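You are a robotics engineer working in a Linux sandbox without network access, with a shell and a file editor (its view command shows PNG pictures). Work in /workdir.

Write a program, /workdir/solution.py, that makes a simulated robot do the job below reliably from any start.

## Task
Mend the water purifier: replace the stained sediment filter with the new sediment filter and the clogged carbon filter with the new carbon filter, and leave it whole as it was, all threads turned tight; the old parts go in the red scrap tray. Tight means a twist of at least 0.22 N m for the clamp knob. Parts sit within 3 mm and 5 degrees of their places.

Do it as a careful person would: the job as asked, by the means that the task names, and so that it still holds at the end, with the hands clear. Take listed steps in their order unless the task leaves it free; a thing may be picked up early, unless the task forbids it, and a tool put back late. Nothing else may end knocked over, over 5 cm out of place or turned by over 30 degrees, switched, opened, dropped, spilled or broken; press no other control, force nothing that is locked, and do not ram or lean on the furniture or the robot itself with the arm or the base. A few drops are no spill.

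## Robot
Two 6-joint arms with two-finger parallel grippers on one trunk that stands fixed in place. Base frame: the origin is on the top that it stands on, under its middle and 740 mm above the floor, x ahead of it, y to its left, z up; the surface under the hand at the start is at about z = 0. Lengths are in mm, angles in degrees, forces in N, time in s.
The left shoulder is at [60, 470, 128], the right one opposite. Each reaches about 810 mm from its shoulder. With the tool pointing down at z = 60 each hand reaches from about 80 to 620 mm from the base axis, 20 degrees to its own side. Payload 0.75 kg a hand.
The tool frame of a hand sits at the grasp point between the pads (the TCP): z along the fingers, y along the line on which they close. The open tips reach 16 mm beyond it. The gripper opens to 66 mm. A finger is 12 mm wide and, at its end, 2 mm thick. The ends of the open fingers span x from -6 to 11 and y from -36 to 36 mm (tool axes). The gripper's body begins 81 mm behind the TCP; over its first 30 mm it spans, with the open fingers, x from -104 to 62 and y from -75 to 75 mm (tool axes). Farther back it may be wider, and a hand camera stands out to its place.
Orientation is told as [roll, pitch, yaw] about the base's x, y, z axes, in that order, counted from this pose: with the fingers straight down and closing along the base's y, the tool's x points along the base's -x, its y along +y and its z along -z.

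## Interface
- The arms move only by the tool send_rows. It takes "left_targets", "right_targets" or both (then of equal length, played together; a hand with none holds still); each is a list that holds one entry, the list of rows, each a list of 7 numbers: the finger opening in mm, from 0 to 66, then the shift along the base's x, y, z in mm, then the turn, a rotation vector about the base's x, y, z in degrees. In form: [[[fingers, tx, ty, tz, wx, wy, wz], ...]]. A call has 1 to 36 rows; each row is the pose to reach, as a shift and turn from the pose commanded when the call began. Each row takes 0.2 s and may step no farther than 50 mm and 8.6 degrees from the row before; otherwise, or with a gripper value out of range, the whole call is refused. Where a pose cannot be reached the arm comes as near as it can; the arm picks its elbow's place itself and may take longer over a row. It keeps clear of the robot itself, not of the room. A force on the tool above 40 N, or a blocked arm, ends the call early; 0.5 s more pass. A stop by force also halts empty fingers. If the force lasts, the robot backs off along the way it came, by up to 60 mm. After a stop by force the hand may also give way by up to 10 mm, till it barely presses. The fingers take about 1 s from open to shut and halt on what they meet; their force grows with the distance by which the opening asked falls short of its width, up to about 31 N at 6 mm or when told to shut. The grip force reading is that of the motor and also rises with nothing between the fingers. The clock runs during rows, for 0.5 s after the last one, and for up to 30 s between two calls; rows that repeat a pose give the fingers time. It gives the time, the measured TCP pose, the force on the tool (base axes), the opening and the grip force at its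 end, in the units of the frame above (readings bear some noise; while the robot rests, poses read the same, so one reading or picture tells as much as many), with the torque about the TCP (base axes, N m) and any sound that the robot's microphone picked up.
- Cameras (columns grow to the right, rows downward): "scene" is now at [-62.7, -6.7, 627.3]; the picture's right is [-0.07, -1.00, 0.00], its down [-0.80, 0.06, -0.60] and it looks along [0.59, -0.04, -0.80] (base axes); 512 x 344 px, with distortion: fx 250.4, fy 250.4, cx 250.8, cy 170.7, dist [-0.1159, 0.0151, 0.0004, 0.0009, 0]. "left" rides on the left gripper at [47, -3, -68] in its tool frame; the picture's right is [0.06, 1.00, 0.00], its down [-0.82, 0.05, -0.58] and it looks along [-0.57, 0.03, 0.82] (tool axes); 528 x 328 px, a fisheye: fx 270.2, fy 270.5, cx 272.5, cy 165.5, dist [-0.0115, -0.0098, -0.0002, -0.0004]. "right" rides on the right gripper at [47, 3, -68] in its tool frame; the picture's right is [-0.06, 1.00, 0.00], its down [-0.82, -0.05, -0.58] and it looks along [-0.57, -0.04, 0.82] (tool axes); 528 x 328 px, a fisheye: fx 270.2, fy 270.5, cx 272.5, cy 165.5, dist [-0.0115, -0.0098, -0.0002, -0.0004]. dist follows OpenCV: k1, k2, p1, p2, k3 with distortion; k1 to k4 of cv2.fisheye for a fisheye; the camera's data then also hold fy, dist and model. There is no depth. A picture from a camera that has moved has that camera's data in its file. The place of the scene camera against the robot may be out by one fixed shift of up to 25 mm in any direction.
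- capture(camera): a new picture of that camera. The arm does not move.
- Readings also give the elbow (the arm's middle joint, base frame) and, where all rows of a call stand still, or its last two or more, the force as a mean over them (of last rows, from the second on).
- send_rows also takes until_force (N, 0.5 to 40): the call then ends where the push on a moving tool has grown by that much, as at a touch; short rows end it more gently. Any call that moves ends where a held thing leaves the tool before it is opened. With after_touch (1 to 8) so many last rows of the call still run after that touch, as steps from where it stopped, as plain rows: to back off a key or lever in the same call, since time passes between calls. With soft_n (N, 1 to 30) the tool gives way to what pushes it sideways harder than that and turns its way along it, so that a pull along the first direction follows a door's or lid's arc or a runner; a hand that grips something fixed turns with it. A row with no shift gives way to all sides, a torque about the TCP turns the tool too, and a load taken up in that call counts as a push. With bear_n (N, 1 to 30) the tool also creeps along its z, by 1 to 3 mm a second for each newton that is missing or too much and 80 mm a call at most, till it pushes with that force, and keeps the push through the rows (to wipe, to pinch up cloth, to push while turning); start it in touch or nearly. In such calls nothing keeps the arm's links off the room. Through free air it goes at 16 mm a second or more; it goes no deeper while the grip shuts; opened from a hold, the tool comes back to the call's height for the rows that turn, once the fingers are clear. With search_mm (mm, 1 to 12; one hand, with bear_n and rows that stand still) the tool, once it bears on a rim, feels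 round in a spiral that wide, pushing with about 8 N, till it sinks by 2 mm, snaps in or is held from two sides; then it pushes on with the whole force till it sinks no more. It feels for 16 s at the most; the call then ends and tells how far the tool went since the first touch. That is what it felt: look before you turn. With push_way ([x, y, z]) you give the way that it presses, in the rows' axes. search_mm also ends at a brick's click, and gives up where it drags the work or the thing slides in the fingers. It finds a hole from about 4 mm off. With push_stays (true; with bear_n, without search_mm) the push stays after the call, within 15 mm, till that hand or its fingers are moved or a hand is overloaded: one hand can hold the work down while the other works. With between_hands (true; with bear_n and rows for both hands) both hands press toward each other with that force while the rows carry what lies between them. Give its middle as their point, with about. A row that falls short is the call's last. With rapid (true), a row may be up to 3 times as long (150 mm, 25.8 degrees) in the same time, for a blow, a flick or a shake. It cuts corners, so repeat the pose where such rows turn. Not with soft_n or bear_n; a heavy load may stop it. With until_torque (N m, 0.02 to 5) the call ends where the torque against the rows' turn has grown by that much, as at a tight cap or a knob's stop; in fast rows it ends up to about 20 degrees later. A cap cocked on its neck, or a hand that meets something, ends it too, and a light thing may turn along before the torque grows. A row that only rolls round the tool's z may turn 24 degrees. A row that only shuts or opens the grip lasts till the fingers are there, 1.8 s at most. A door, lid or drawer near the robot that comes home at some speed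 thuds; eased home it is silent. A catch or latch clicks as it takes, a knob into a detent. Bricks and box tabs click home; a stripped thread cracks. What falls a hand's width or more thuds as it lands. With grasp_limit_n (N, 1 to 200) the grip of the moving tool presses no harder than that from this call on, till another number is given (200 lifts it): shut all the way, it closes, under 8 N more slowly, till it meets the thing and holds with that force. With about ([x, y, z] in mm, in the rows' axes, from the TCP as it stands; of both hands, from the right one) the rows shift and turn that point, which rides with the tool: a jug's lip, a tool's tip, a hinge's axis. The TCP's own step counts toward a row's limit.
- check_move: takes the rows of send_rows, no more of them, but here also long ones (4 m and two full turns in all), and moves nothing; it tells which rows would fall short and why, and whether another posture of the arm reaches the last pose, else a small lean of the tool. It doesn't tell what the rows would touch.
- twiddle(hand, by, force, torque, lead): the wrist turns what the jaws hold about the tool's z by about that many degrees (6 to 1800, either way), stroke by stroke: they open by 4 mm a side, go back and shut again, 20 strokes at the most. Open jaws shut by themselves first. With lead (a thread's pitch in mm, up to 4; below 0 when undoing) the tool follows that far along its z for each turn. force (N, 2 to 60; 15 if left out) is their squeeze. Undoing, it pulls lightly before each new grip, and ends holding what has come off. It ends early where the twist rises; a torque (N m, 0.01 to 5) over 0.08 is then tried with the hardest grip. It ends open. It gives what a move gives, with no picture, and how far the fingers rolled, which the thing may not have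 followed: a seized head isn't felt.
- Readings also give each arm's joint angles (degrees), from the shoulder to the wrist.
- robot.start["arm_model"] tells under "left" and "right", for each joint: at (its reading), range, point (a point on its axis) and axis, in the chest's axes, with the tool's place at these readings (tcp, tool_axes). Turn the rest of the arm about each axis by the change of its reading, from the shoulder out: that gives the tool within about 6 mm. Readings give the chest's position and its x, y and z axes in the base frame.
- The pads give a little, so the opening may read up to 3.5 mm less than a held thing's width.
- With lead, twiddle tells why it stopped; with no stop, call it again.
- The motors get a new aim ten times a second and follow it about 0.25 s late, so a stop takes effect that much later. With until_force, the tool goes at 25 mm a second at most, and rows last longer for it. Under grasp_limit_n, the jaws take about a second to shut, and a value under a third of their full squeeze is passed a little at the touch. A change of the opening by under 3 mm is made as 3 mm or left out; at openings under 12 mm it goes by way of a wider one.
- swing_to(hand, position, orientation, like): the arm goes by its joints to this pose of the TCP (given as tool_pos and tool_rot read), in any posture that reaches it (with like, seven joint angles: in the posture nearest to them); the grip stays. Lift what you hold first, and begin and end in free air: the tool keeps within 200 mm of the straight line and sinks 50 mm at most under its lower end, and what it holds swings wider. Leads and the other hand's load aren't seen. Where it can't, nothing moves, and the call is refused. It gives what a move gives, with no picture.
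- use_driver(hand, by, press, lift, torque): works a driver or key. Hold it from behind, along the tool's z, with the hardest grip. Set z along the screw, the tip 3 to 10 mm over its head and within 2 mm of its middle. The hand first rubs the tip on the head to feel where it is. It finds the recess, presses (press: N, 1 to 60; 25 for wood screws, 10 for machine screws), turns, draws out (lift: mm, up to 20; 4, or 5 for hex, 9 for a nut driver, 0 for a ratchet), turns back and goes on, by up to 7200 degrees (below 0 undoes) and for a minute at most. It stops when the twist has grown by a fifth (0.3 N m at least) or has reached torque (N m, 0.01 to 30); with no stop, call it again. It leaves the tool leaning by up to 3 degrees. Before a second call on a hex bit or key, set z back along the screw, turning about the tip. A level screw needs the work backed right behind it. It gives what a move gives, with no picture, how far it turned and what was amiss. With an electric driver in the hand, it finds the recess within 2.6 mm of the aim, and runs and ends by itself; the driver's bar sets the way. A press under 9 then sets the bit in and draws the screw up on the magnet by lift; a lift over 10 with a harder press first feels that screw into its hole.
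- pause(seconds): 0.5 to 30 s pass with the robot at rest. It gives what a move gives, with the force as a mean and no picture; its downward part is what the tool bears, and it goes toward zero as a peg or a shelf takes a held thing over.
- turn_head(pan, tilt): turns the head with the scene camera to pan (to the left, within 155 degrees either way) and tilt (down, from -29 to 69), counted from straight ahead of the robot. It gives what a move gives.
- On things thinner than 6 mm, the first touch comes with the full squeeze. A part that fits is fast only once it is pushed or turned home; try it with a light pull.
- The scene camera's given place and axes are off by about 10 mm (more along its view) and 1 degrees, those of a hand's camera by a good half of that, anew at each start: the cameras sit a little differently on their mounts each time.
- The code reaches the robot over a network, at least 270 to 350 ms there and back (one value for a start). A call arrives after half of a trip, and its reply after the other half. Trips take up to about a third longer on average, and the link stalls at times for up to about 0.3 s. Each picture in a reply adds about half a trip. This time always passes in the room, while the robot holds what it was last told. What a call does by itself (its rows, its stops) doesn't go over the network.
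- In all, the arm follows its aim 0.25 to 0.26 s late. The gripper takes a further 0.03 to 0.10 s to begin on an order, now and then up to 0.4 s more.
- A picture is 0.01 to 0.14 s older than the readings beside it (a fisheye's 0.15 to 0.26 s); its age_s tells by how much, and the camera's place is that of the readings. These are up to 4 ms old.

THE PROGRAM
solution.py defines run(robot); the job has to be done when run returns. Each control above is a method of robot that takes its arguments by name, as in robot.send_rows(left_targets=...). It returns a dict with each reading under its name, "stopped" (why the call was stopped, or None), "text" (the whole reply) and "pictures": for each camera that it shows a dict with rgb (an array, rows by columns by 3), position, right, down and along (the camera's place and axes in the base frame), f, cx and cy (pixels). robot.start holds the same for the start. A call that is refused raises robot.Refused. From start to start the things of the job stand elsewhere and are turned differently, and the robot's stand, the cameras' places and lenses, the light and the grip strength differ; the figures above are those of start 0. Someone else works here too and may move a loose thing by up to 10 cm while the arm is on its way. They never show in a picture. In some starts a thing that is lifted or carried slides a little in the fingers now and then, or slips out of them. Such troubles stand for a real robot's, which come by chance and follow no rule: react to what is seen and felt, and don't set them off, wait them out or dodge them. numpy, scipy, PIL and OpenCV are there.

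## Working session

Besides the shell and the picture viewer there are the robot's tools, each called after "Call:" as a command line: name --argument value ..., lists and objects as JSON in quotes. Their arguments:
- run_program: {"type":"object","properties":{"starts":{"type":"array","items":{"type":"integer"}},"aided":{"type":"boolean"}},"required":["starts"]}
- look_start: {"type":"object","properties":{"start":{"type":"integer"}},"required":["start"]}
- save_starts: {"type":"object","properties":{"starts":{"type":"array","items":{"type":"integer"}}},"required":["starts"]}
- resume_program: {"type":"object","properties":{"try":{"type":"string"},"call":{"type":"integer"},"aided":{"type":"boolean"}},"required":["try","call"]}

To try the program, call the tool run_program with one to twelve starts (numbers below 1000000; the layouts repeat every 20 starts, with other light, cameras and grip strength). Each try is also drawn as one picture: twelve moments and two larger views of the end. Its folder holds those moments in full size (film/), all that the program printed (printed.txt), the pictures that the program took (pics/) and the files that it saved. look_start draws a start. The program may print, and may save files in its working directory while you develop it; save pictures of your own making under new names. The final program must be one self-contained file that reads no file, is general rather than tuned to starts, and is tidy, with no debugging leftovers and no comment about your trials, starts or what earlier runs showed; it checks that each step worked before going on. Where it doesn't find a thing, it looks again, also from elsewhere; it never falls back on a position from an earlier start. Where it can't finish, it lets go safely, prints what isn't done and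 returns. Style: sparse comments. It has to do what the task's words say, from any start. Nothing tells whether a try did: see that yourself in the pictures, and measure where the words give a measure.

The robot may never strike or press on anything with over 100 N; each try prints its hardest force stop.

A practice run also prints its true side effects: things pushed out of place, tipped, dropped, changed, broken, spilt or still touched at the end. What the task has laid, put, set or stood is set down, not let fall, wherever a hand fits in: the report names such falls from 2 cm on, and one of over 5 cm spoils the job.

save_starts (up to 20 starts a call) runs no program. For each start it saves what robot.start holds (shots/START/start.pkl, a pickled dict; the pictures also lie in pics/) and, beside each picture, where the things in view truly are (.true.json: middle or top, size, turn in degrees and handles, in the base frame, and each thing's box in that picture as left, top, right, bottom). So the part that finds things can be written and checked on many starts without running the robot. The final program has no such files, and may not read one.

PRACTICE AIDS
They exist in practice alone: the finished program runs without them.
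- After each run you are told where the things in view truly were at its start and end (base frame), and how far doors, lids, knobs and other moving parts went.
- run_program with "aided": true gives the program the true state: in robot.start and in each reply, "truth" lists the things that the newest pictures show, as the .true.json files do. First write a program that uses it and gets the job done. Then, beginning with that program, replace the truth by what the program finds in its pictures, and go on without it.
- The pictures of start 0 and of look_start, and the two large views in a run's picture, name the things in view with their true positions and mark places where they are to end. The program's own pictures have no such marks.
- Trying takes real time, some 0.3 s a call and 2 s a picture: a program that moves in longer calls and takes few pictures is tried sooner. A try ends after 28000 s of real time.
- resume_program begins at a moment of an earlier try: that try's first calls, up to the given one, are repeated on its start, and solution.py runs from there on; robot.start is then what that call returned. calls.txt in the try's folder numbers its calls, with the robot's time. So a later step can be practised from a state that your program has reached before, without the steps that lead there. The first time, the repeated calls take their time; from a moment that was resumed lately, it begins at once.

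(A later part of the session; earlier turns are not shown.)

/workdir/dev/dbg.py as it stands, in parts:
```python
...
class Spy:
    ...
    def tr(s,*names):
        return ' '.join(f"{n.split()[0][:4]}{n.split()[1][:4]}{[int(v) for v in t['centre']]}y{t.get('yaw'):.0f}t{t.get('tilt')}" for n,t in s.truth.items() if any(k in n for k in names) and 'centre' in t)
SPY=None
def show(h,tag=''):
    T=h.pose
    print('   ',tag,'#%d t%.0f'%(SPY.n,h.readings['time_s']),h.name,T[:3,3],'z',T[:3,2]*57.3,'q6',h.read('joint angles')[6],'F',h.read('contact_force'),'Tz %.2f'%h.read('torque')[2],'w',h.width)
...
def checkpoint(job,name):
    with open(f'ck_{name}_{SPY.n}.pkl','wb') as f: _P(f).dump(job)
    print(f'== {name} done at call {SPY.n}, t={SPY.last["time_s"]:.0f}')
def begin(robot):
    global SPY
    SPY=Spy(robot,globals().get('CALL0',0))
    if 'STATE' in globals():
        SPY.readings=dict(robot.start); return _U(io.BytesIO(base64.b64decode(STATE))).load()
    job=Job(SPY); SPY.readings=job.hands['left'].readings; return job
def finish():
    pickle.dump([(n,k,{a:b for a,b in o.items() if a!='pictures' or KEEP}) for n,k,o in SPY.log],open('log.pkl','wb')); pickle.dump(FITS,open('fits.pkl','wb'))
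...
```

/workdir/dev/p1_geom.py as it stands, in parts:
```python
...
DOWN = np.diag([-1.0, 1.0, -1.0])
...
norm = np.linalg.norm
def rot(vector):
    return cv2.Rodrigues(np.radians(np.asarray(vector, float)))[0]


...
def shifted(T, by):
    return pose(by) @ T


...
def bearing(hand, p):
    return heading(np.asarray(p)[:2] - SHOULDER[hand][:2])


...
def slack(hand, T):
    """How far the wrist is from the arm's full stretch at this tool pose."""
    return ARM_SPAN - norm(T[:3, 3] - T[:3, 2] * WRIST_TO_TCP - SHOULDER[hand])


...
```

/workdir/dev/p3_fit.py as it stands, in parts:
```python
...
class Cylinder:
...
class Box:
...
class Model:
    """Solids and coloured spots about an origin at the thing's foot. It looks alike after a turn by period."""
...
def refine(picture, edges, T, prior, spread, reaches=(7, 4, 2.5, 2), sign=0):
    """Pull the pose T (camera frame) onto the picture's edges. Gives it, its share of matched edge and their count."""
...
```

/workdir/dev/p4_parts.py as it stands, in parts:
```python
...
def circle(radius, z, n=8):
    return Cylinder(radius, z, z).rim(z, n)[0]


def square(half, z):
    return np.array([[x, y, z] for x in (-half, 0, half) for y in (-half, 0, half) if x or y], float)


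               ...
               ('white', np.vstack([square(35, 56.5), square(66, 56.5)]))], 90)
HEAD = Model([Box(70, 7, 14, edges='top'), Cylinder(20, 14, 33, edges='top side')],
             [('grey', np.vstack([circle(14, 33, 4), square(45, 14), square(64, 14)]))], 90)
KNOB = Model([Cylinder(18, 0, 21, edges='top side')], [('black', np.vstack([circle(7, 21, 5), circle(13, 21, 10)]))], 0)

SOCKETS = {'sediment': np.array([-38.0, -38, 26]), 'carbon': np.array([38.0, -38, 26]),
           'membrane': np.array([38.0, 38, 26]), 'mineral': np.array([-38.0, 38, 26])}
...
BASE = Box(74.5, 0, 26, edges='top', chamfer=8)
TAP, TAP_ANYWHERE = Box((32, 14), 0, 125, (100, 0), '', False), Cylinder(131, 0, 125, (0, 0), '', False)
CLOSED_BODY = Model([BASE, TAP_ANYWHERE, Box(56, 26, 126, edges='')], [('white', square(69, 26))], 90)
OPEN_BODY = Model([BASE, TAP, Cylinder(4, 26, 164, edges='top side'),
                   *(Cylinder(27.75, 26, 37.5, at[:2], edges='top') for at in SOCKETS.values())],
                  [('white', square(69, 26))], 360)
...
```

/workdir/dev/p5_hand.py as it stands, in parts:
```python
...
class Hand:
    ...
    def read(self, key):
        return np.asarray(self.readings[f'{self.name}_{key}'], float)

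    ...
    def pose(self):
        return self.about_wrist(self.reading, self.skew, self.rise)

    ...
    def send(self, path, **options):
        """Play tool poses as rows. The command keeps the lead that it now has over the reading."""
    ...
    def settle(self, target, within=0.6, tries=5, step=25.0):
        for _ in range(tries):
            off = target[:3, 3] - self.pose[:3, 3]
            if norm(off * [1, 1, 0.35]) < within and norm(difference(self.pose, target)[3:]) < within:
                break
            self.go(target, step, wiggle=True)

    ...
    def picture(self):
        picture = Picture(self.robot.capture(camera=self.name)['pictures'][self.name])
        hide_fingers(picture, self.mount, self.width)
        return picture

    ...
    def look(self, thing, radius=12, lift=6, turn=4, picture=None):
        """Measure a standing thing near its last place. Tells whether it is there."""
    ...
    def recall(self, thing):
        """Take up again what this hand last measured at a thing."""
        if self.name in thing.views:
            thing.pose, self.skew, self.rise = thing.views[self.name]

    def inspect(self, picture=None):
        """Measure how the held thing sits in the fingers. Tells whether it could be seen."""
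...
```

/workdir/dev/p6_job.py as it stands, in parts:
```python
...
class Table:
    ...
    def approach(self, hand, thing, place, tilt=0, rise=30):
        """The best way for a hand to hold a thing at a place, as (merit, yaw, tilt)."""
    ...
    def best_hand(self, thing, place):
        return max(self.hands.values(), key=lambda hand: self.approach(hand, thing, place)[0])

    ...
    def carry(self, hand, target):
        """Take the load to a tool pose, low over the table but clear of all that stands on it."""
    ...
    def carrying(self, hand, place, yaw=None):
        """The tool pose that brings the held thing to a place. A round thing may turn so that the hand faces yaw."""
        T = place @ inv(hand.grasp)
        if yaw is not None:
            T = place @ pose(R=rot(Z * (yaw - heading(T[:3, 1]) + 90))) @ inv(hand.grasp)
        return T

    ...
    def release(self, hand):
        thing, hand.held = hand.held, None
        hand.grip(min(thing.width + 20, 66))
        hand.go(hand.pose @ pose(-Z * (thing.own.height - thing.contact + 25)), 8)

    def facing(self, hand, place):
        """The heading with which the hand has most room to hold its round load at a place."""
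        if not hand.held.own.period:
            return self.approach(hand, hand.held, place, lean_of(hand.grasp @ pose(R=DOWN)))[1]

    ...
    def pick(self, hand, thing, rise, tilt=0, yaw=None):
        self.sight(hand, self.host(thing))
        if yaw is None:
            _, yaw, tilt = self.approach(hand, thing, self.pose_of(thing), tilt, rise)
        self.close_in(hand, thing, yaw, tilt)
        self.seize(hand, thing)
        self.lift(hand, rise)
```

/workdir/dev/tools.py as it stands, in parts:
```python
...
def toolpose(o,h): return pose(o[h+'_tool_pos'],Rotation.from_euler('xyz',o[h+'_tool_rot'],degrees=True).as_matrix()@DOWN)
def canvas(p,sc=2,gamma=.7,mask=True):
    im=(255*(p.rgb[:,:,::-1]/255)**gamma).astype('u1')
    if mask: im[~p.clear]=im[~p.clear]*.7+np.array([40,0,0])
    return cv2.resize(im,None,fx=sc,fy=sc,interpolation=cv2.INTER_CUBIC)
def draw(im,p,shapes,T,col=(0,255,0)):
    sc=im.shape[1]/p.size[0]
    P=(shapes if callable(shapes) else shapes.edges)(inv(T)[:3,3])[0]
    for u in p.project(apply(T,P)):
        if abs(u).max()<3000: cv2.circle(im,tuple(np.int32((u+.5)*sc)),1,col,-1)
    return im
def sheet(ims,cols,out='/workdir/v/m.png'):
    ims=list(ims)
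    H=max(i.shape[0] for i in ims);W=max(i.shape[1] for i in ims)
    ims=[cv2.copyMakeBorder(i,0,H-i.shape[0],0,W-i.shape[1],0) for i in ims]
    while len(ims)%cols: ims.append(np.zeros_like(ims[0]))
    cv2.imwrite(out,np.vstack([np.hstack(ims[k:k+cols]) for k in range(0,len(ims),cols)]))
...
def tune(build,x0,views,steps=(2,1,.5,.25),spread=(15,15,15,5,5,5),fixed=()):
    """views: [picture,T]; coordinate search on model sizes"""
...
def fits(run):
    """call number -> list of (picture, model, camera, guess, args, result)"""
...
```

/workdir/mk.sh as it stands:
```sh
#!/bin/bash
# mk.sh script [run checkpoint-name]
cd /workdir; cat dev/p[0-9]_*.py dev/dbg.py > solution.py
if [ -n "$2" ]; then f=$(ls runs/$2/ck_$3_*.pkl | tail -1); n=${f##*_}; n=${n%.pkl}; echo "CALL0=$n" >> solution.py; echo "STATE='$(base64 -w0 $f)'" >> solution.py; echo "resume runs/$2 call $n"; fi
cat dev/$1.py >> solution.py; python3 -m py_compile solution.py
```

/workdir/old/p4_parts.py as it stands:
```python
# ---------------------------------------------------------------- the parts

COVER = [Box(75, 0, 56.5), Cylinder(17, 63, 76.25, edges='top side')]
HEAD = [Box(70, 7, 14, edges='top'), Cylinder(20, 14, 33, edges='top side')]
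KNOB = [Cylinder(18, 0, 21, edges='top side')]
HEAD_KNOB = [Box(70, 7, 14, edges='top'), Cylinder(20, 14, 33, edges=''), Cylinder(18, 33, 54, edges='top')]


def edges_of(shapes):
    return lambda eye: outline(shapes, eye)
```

View /workdir/v/m.png

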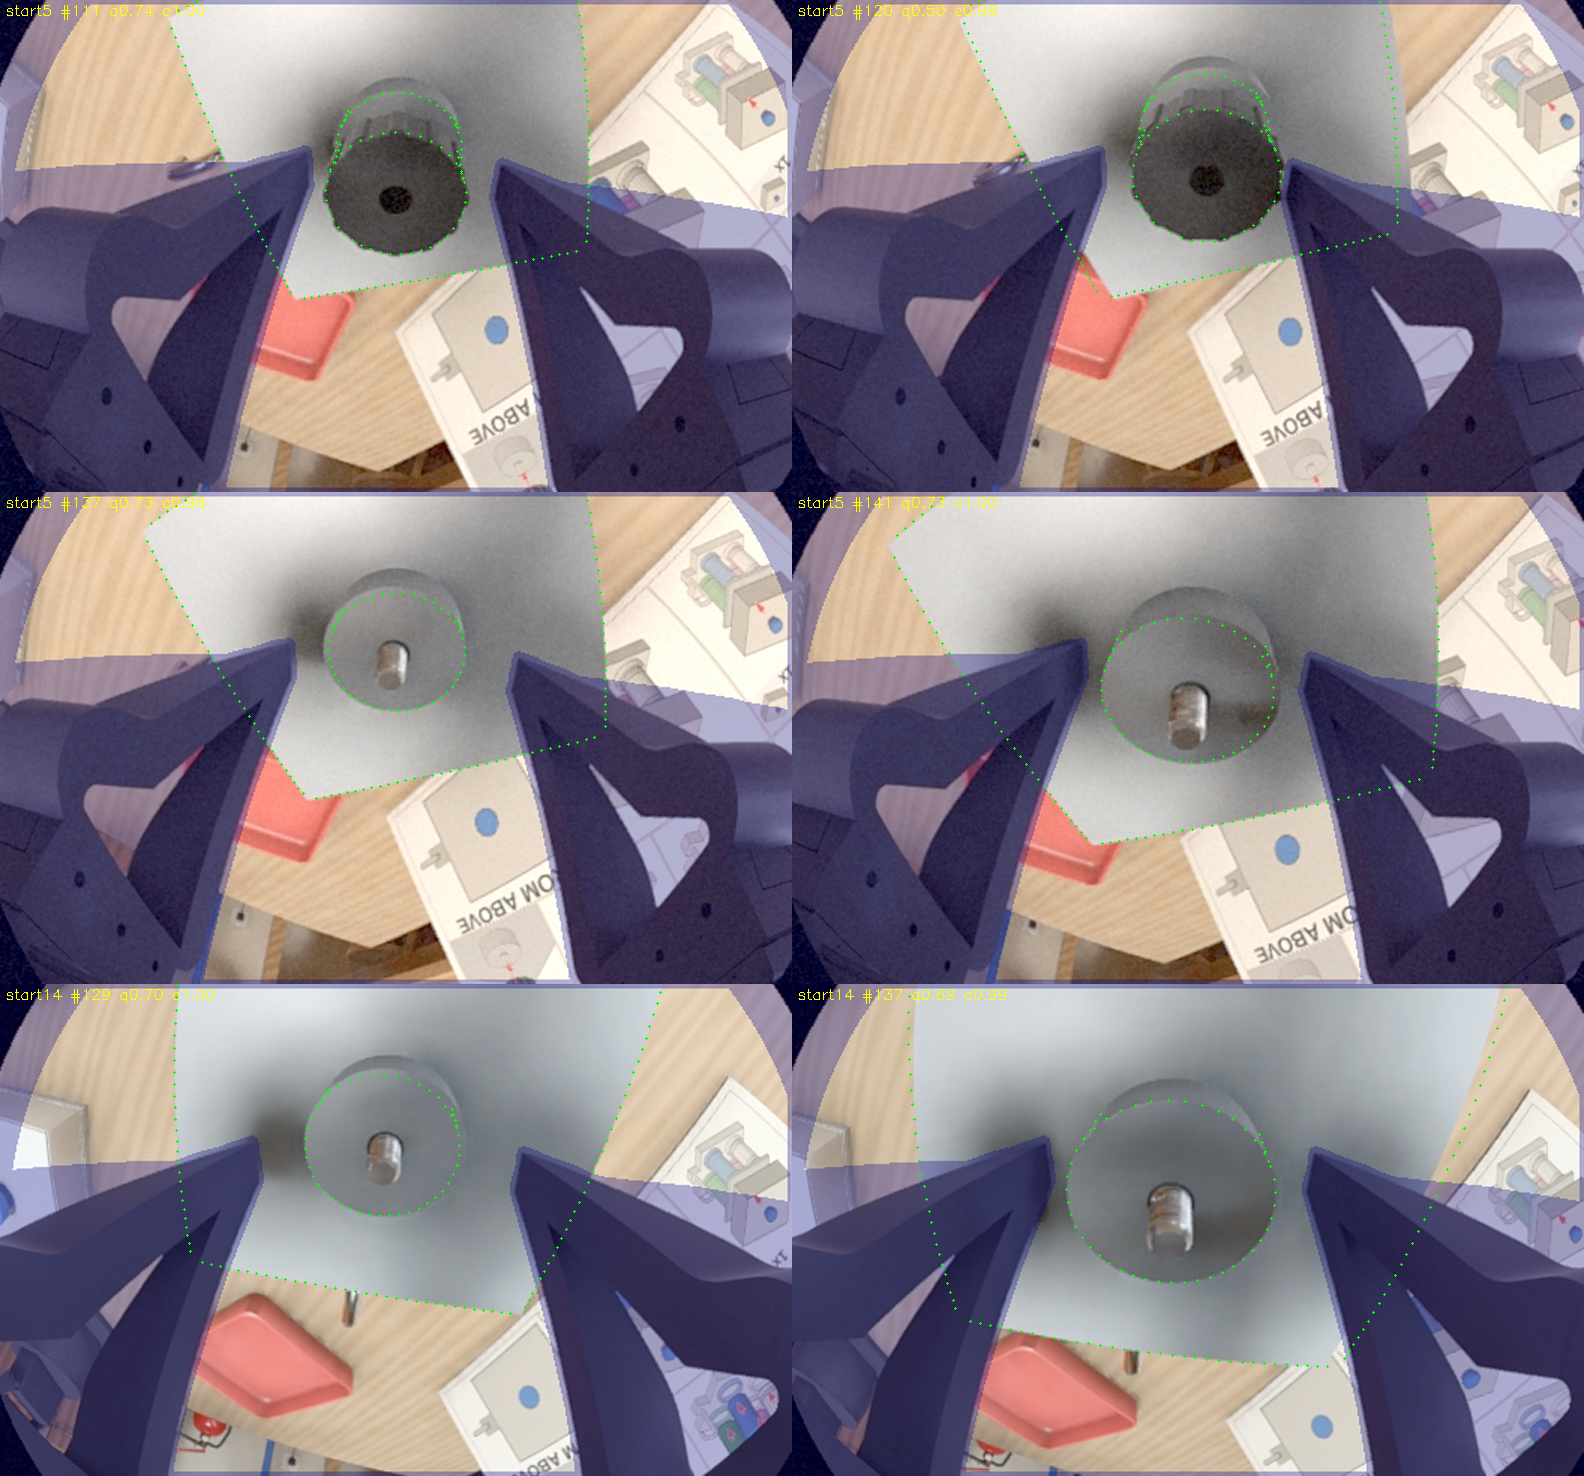

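```bash
cd /workdir && python3 - <<'E'
exec(open('/workdir/dev/tools.py').read())
for run in ('018_start14','018_start5'):
    L=pickle.load(open(f'/workdir/runs/{run}/log.pkl','rb'))
    s=pickle.load(open(f'shots/{run.split("start")[1]}/start.pkl','rb')); print(run,s['left_tool_rot'],s['left_tool_pos'])
    A=DOWN.copy(); P=np.array(s['left_tool_pos'],float)
    for i,(n,k,o) in enumerate(L[:80],1):
        if 'left_targets' in k:
            r=k['left_targets'][0][-1]; A=rot(r[4:])@A; P=P+r[1:4]; T=toolpose(o,'left'); sw=rot(Z*bearing('left',T[:3,3]))
            if i>48 or i<3: print(i,len(k['left_targets'][0]),'q6 %4.0f'%o['left_joint angles'][6],'cmd z',sw.T@A[:,2]*57.3,'read z',(sw.T@T[:3,2]*57.3)[:2],'lead',sw.T@(P-T[:3,3]),'w',o['left_gripper_width'],'slack %.0f'%slack('left',T))
E
grep -l twiddle dev/e*.py; grep -h -i -A1 "twiddle\|turned" runs/007_start6/printed.txt | head -8 | cut -c1-250
```

```text
018_start14 [1.1, 0.6, -0.3] [271.3, 100.9, 298.6]
1 14 q6    0 cmd z [  1.25  -0.03 -57.29] read z [0.6 0. ] lead [-1.01 -0.16 -5.4 ] w 65.9 slack 178
50 9 q6 -160 cmd z [  0.94   0.39 -57.29] read z [-0.96  0.29] lead [1.45 0.04 5.57] w 54.0 slack 36
51 14 q6 -160 cmd z [  1.1    0.77 -57.28] read z [-1.   0.7] lead [0.68 0.29 9.04] w 54.0 slack 38
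52 14 q6 -160 cmd z [  1.32   0.74 -57.28] read z [-0.49  0.78] lead [ 0.68 -1.23  9.51] w 54.0 slack 39
53 14 q6 -160 cmd z [  1.01   0.63 -57.29] read z [-0.96  0.61] lead [ 2.7  -0.86  5.89] w 54.0 slack 38
54 3 q6 -160 cmd z [  1.01   0.63 -57.29] read z [-0.65  0.62] lead [ 1.44 -0.88  5.79] w 33.2 slack 37
55 17 q6  160 cmd z [  1.02   0.63 -57.29] read z [-0.7   0.69] lead [ 0.93 -1.86  5.79] w 32.3 slack 36
56 3 q6  160 cmd z [  1.01   0.63 -57.29] read z [-0.68  0.47] lead [ 1.09 -0.92  5.79] w 50.4 slack 36
57 9 q6    0 cmd z [  1.02   0.63 -57.29] read z [-0.4  0.8] lead [ 0.31 -1.76  5.19] w 50.4 slack 36
59 10 q6 -160 cmd z [  1.01   0.63 -57.29] read z [-0.61  0.52] lead [ 0.73 -0.96  4.99] w 50.4 slack 36
60 15 q6 -160 cmd z [  0.95   0.38 -57.29] read z [-0.99  0.39] lead [ 1.11 -1.56  8.82] w 50.4 slack 39
61 14 q6 -160 cmd z [  1.26   0.25 -57.29] read z [-0.8   0.45] lead [ 2.48 -1.78  6.85] w 50.4 slack 38
62 14 q6 -160 cmd z [  1.39   0.06 -57.28] read z [-0.57  0.11] lead [ 2.74 -1.97  6.28] w 50.4 slack 39
63 3 q6 -160 cmd z [  1.39   0.06 -57.28] read z [-0.16  0.15] lead [ 1.32 -1.67  6.28] w 32.3 slack 39
64 17 q6  159 cmd z [  1.39   0.07 -57.28] read z [-0.34  0.23] lead [ 1.49 -1.76  6.28] w 32.3 slack 38
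65 3 q6  159 cmd z [  1.39   0.07 -57.28] read z [-0.32  0.01] lead [ 1.42 -1.04  6.38] w 50.4 slack 38
66 9 q6    0 cmd z [  1.39   0.07 -57.28] read z [-0.1 -0. ] lead [ 1.06 -1.08  3.18] w 50.4 slack 37
68 10 q6 -160 cmd z [  1.39   0.07 -57.28] read z [-0.32 -0.01] lead [ 1.43 -0.6   5.68] w 50.4 slack 37
69 14 q6 -160 cmd z [  1.03   0.42 -57.29] read z [-0.29  0.22] lead [ 0.7  -0.57  4.35] w 50.4 slack 37
70 3 q6 -160 cmd z [  1.03   0.43 -57.29] read z [-0.45  0.37] lead [ 1.15 -0.35  4.35] w 32.8 slack 37
71 17 q6  159 cmd z [  1.03   0.43 -57.29] read z [-0.45  0.49] lead [ 0.92 -0.57  4.55] w 32.3 slack 37
72 3 q6  159 cmd z [  1.03   0.43 -57.29] read z [-0.64  0.56] lead [ 1.72 -0.55  4.65] w 50.4 slack 37
73 9 q6    0 cmd z [  1.03   0.42 -57.29] read z [-0.6  0.7] lead [ 1.49 -1.21  3.25] w 50.4 slack 36
75 10 q6 -160 cmd z [  1.03   0.43 -57.29] read z [-0.45  0.37] lead [ 0.71 -0.12  4.85] w 50.4 slack 37
76 14 q6 -160 cmd z [  0.74   0.47 -57.29] read z [-0.8   0.46] lead [ 1.38 -0.82  3.96] w 50.4 slack 37
77 14 q6 -160 cmd z [  0.81   0.42 -57.29] read z [-0.55  0.33] lead [ 0.97 -0.14  5.78] w 50.4 slack 38
78 14 q6 -160 cmd z [  0.62   0.49 -57.29] read z [-1.25  0.51] lead [ 2.98 -1.1   7.29] w 50.4 slack 38
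79 3 q6 -160 cmd z [  0.61   0.5  -57.29] read z [-1.02  0.48] lead [2.35 0.71 4.09] w 32.3 slack 37
80 17 q6  159 cmd z [  0.62   0.5  -57.29] read z [-1.27  0.59] lead [ 2.4  -0.91  4.69] w 32.1 slack 36
018_start5 [1.0, 0.7, -0.3] [260.0, 125.9, 298.8]
1 13 q6   -1 cmd z [  1.22   0.09 -57.29] read z [ 0.4  -0.11] lead [ 0.39 -2.3  -4.1 ] w 66.0 slack 180
50 14 q6    0 cmd z [  8.92   1.32 -56.59] read z [5.69 1.39] lead [17.84  1.46 18.79] w 54.1 slack 14
51 14 q6    0 cmd z [  9.66   1.21 -56.47] read z [6.58 1.32] lead [17.3   1.42 16.67] w 54.1 slack 13
53 10 q6 -160 cmd z [  9.66   1.21 -56.47] read z [8.44 1.58] lead [16.72  1.46 18.47] w 54.1 slack 19
54 14 q6 -161 cmd z [  6.92   0.88 -56.87] read z [5.42 1.14] lead [18.58  0.72 17.36] w 54.1 slack 14
55 14 q6 -160 cmd z [  7.19   1.   -56.84] read z [5.97 1.38] lead [18.96  1.08 14.45] w 54.1 slack 14
56 14 q6 -160 cmd z [  6.91   0.87 -56.87] read z [6.22 1.26] lead [18.2   0.6   8.44] w 54.1 slack 12
57 3 q6 -160 cmd z [  6.91   0.87 -56.87] read z [6.1  1.33] lead [17.48  0.98 14.34] w 34.9 slack 13
58 17 q6  159 cmd z [  6.91   0.87 -56.87] read z [5.96 0.5 ] lead [17.38  1.19 13.74] w 34.9 slack 12
59 3 q6  159 cmd z [  6.91   0.88 -56.87] read z [5.77 0.58] lead [18.57  1.33 13.74] w 49.8 slack 13
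60 9 q6    0 cmd z [  6.92   0.86 -56.87] read z [4.7  0.99] lead [18.51 -0.39  8.54] w 49.8 slack 7
62 9 q6 -160 cmd z [  6.91   0.87 -56.87] read z [5.22 1.12] lead [17.93  0.92 16.64] w 49.8 slack 11
63 14 q6 -160 cmd z [  8.26   1.05 -56.69] read z [6.92 1.37] lead [18.69  0.29 16.2 ] w 49.8 slack 17
64 14 q6 -160 cmd z [  7.91   0.99 -56.74] read z [7.26 1.33] lead [18.09  0.91 12.26] w 49.8 slack 15
65 14 q6 -160 cmd z [  7.22   0.95 -56.84] read z [6.54 1.26] lead [18.67  0.51  8.92] w 49.8 slack 14
66 3 q6 -160 cmd z [  7.22   0.95 -56.84] read z [6.63 1.29] lead [17.87  0.59 10.82] w 34.9 slack 15
67 17 q6  159 cmd z [  7.22   0.96 -56.84] read z [6.16 0.72] lead [17.79  1.02 11.62] w 34.9 slack 13
68 3 q6  159 cmd z [  7.22   0.96 -56.84] read z [6.29 0.81] lead [17.23  0.91 11.72] w 49.8 slack 13
69 9 q6    0 cmd z [  7.23   0.94 -56.83] read z [5.   1.09] lead [18.02 -0.28  8.82] w 49.8 slack 8
71 9 q6 -160 cmd z [  7.22   0.95 -56.84] read z [5.66 1.37] lead [17.65  0.62 18.42] w 49.8 slack 14
72 15 q6 -160 cmd z [  8.27   0.86 -56.69] read z [6.79 1.45] lead [19.39  0.36 14.44] w 49.8 slack 16
73 14 q6 -160 cmd z [  8.18   0.7  -56.71] read z [7.46 1.04] lead [19.11  1.44  7.36] w 49.8 slack 15
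74 15 q6 -160 cmd z [  7.44   0.93 -56.81] read z [6.32 1.3 ] lead [18.    1.43 13.88] w 49.8 slack 16
75 3 q6 -160 cmd z [  7.44   0.92 -56.81] read z [6.5  1.37] lead [17.97  1.21 13.78] w 34.0 slack 16
76 17 q6  159 cmd z [  7.43   0.94 -56.81] read z [6.62 0.56] lead [17.43  2.22 13.48] w 33.0 slack 16
77 3 q6  159 cmd z [  7.43   0.94 -56.81] read z [6.5  0.51] lead [17.65  2.18 13.38] w 50.0 slack 15
78 9 q6   -0 cmd z [  7.44   0.91 -56.81] read z [5.1  1.08] lead [19.4   0.43  7.68] w 50.0 slack 10
80 9 q6 -160 cmd z [  7.44   0.91 -56.81] read z [6.09 1.36] lead [17.26  0.33 18.28] w 50.0 slack 16
dev/e3.py
dev/e4.py
```

```bash
cd /workdir && cat > dev/a11.py <<'E'
exec(open('/workdir/dev/tools.py').read())
V=[];W=[]
for run,on,off in (('018_start14',(124,126,129,132,135,137),(146,)),('018_start5',(135,137,141),(150,))):
    F=fits(run)
    for n in on: p,m,cam,g,a,o=F[n][-1]; V.append([p,o[0]@pose(Z*119)])
    for n in off: p,m,cam,g,a,o=F[n][-1]; W.append([p,o[0]])
def build(half,zp,rb,zb,rh,zr):
    return Model([Box(half,7,zp,edges='top'),Cylinder(rb,zp,zb,edges='top side foot'),Cylinder(rh,zb,zb,edges='top',solid=False),Cylinder(4,zb,zr,edges='top side')],[],90)
x=tune(build,dict(half=70,zp=14,rb=20,zb=33,rh=5,zr=46),V,fixed=('half',))
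m=build(**x)
sheet([draw(canvas(p,1.5,.55),p,m,T)[:,100:700] for p,T in [V[i] for i in (2,5,8)]+W[:1]],2)
for p,T in V: print(refine(p,m.edges,T,T,[15,15,15,5,5,5])[1:])
E
python3 dev/a11.py
```

```text
2 {'half': 70, 'zp': 12, 'rb': 20, 'zb': 33, 'rh': 3, 'zr': 44} 0.7639
1 {'half': 70, 'zp': 12, 'rb': 20, 'zb': 33, 'rh': 2, 'zr': 45} 0.7695
0.5 {'half': 70, 'zp': 12, 'rb': 20, 'zb': 33, 'rh': 2, 'zr': 45} 0.7695
0.25 {'half': 70, 'zp': 12, 'rb': 20.5, 'zb': 31.75, 'rh': 2.25, 'zr': 44.0} 0.8265
(np.float64(0.7923509319087324), 173)
(np.float64(0.8819727635532232), 152)
(np.float64(0.8472927552238105), 152)
(np.float64(0.793889423569685), 150)
(np.float64(0.8313165465499147), 143)
(np.float64(0.843522843481183), 145)
(np.float64(0.8013056410861481), 187)
(np.float64(0.8312784935681843), 158)
(np.float64(0.8156015419962657), 153)
```

View /workdir/v/m.png

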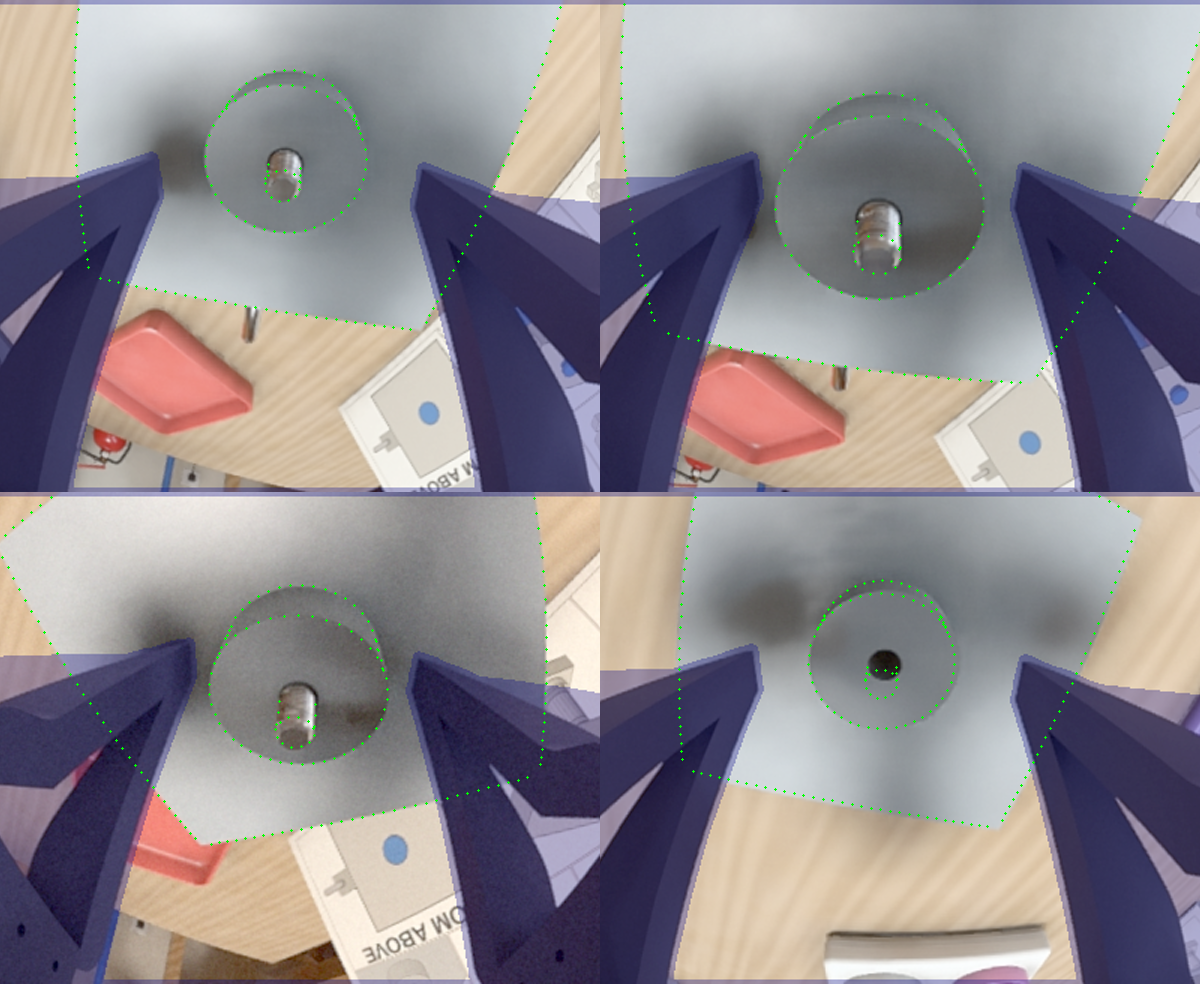

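```bash
cd /workdir && cat > dev/sub.py <<'E'
def sub(f,a,b,n=1):
    f='/workdir/dev/'+f; s=open(f).read(); assert s.count(a)>=1,(f,a); open(f,'w').write(s.replace(a,b,n))
def cut(f,a,b,new):
    """replace from the start of a up to (not including) b"""
    f='/workdir/dev/'+f; s=open(f).read(); i=s.index(a); j=s.index(b,i+1) if b else len(s); open(f,'w').write(s[:i]+new+s[j:])
E
python3 - <<'E'
exec(open('/workdir/dev/sub.py').read())
cut('p4_parts.py','HEAD = Model','KNOB = Model','''HEAD = Model([Box(70, 7, 13, edges='top'), Cylinder(20.5, 13, 33), Cylinder(4.6, 33, 33, edges='top', solid=False)],
             [('grey', np.vstack([circle(14, 33, 4), square(45, 13), square(64, 13)]))], 90)
''')
sub('p4_parts.py',"CLOSED_BODY = Model([BASE, TAP_ANYWHERE, Box(56, 26, 126, edges='')]","ROD = Cylinder(4, 26, 164.5, edges='top side')\nCLOSED_BODY = Model([BASE, TAP_ANYWHERE, ROD, Box(56, 26, 126, edges='')]")
sub('p4_parts.py',"Model([BASE, TAP, Cylinder(4, 26, 164, edges='top side'),\n                   *(Cyl","Model([BASE, TAP, ROD, *(Cyl")
E
cat > dev/e15.py <<'E'
def run(robot):
    job=begin(robot)
    try:
        kind='sediment'; new=job.new[kind]; P=job.purifier; seat=job.seats[new]
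        h=job.best_hand(new,P.pose@seat); tilt=job.approach(h,new,P.pose@seat)[2]
        job.pick(h,new,25,tilt); h.inspect()
        h.recall(P); yaw=job.facing(h,P.pose@seat)
        at=lambda by: job.carrying(h,P.pose@shifted(seat,by),yaw)
        job.carry(h,at(SOCKETS[kind]*[.8,.8,0]+Z*34))
        p=h.picture(); h.inspect(p); h.look(P,18,8,5,p)
        for k in range(4):
            h.settle(at(Z*24),.8,2,step=12)
            p=h.picture(); h.inspect(p); h.look(P,8,4,3,p); print('off',(at(Z*24)-h.pose)[:3,3])
            if norm((at(Z*24)-h.pose)[:2,3])<1.2: break
        checkpoint(job,'above')
        r=h.send([h.pose]*6,bear_n=4,push_way=[0,0,-1],search_mm=5); print(r['text']); show(h)
        print('off',(at(Z*0)-h.pose)[:3,3])
        p=h.picture(); h.inspect(p); h.look(P,8,4,3,p); print('off',(at(Z*0)-h.pose)[:3,3])
        job.release(h); P.parts[new]=seat; h.look(P); print(SPY.tr('filter'))
    finally: finish()
E
./mk.sh e15 018_start14 relay
```

```text
resume runs/018_start14 call 169
```

Call:
resume_program --try "runs/018_start14" --call 169 --aided true

```text
start 14: the program ran to its end; ended at 509 s after 23 calls; force stops 0; side effects: none; picture: runs/019_start14/film.png
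truly, at the start (base frame, mm): water purifier middle [304.0, -10.0, 83.0], turned -70.0 degrees; new sediment filter middle [364.0, 335.0, 54.0], turned 40.0 degrees; new carbon filter middle [383.0, 266.0, 54.0], turned -89.0 degrees; purifier cover middle [295.0, 16.0, 164.0], turned -70.0 degrees; stained sediment filter middle [246.0, 39.0, 76.0], turned -70.0 degrees; clogged carbon filter middle [272.0, -33.0, 76.0], turned -70.0 degrees; scrap top [324.0, -313.0, 4.0], turned -116.0 degrees; red scrap tray middle [324.0, -313.0, 15.0], turned -116.0 degrees; purple spares tray middle [382.0, 302.0, 7.0], turned -89.0 degrees; purifier leaflet middle [603.0, -51.0, 133.0], turned -88.0 degrees
truly, at the end (base frame, mm): water purifier middle [304.0, -10.0, 83.0], turned -70.0 degrees; new sediment filter middle [246.0, 39.0, 76.0], turned 75.0 degrees; new carbon filter middle [383.0, 266.0, 54.0], turned -89.0 degrees; membrane filter middle [343.0, -7.0, 76.0], turned -70.0 degrees; mineral filter middle [318.0, 65.0, 76.0], turned -70.0 degrees; filter head middle [161.0, 255.0, 17.0], turned -82.0 degrees; purifier cover middle [34.0, -210.0, 39.0], turned -78.0 degrees; clamp knob middle [18.0, 207.0, 11.0], turned -94.0 degrees; stained sediment filter middle [143.0, -56.0, 50.0], turned -143.0 degrees; clogged carbon filter middle [272.0, -32.0, 76.0], turned -70.0 degrees; scrap top [324.0, -313.0, 4.0], turned -116.0 degrees; red scrap tray middle [324.0, -313.0, 15.0], turned -116.0 degrees; purple spares tray middle [382.0, 302.0, 7.0], turned -89.0 degrees; purifier leaflet middle [603.0, -51.0, 133.0], turned -88.0 degrees

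      inspect #184 new sediment filter ok [ 2.9 -0.1 90.9] axis [-0.6  0.2] at [217.6  55.6  64.1] y35.3 newsedi[213, 59, 114]y73t4
      look #184 l purifier ok q0.77 c0.81 1.1s [299.3  14.3] y-71.2 d [-1.4  0.9] skew [ 0.  -1.3] rise -3.8 watepuri[304, -10, 83]y-70t0 filthead[161, 255, 17]y-82t0
      inspect #187 new sediment filter ok [ 2.8 -0.2 90.9] axis [-0.5  0.1] at [251.3  37.9  46.3] y35.5 newsedi[247, 39, 97]y73t1
      look #187 l purifier ok q0.77 c0.83 0.3s [301.2  13.3] y-71.1 d [ 2.  -0.9] skew [ 0.3 -1.7] rise -4.0 watepuri[304, -10, 83]y-70t0 filthead[161, 255, 17]y-82t0
off [-0.1  0.7  3.9]
== above done at call 187, t=482
time_s: 502.6
left_tool_pos: [256.1, 40.1, 120.9]
left_tool_rot: [0.4, -0.7, -20.5]
left_contact_force: [5.3, -6.5, 6.4]
left_mean force: [-0.89, -0.83, 5.48]
left_torque: [-0.03, -0.1, -0.12]
left_gripper_width: 42.8
left_grasp_force: 32.4
left_joint angles: [65.8, 24.2, 0.0, 76.7, -0.8, 78.9, 45.4]
left_elbow: [133.0, 308.0, 377.0]
right_tool_pos: [257.5, -400.0, 302.4]
right_tool_rot: [-1.4, -3.1, 20.7]
right_contact_force: [0.1, -0.1, -0.5]
right_mean force: [-0.03, 0.02, 0.02]
right_torque: [0.0, 0.02, 0.02]
right_gripper_width: 53.8
right_grasp_force: 0.0
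right_joint angles: [20.9, -28.3, 0.0, 102.6, -1.5, 102.7, -0.1]
right_elbow: [-23.9, -502.0, 420.0]
left joints allow a turn about the tool's z of: [220.0, -130.0]
the left tool went since the first touch: [4.9, -0.8, 0.8]
chest position: [-0.0, 0.0, 128.0]
chest axes: [[1.0, 0.0, 0.0001], [0.0, 1.0, 0.0], [-0.0001, 0.0, 1.0]]
head pan, tilt: [-2.4, 49.8]
     #188 t503 left [259.5  35.1 117. ] z [  1.8  -1.3 -57.3] q6 45.4 F [ 5.3 -6.5  6.4] Tz -0.12 w 42.8
off [-4.6  1.  -0.1]
      inspect #189 new sediment filter ok [ 5.3 -0.1 90. ] axis [-1.7  0. ] at [257.3  34.9  26.9] y35.9 newsedi[249, 38, 77]y75t5
      look #189 l purifier ok q0.79 c0.77 0.5s [301.1  12.8] y-71.1 d [-0.1 -0.5] skew [ 0.2 -1.8] rise -4.4 watepuri[304, -10, 83]y-70t0 filthead[161, 255, 17]y-82t0
off [-4.2  0.8 -0.6]
    release #191 t509 left [252.5  37.6 145.1] z [  0.5   0.6 -57.3] q6 45.5 F [ 1.3 -0.3 -4.2] Tz 0.00 w 63.8
      look #192 l purifier ok q0.70 c0.90 1.3s [299.3  14.5] y-70.8 d [-1.9  1.7] skew [ 0.1 -1.3] rise -2.8 watepuri[304, -10, 83]y-70t0 filthead[161, 255, 17]y-82t0
newsedi[246, 39, 76]y75t0 newcarb[383, 266, 54]y-89t0 membfilt[343, -7, 76]y-70t0 minefilt[318, 65, 76]y-70t0 filthead[161, 255, 17]y-82t0 staisedi[143, -56, 50]y-143t0 clogcarb[272, -32, 76]y-70t0
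```

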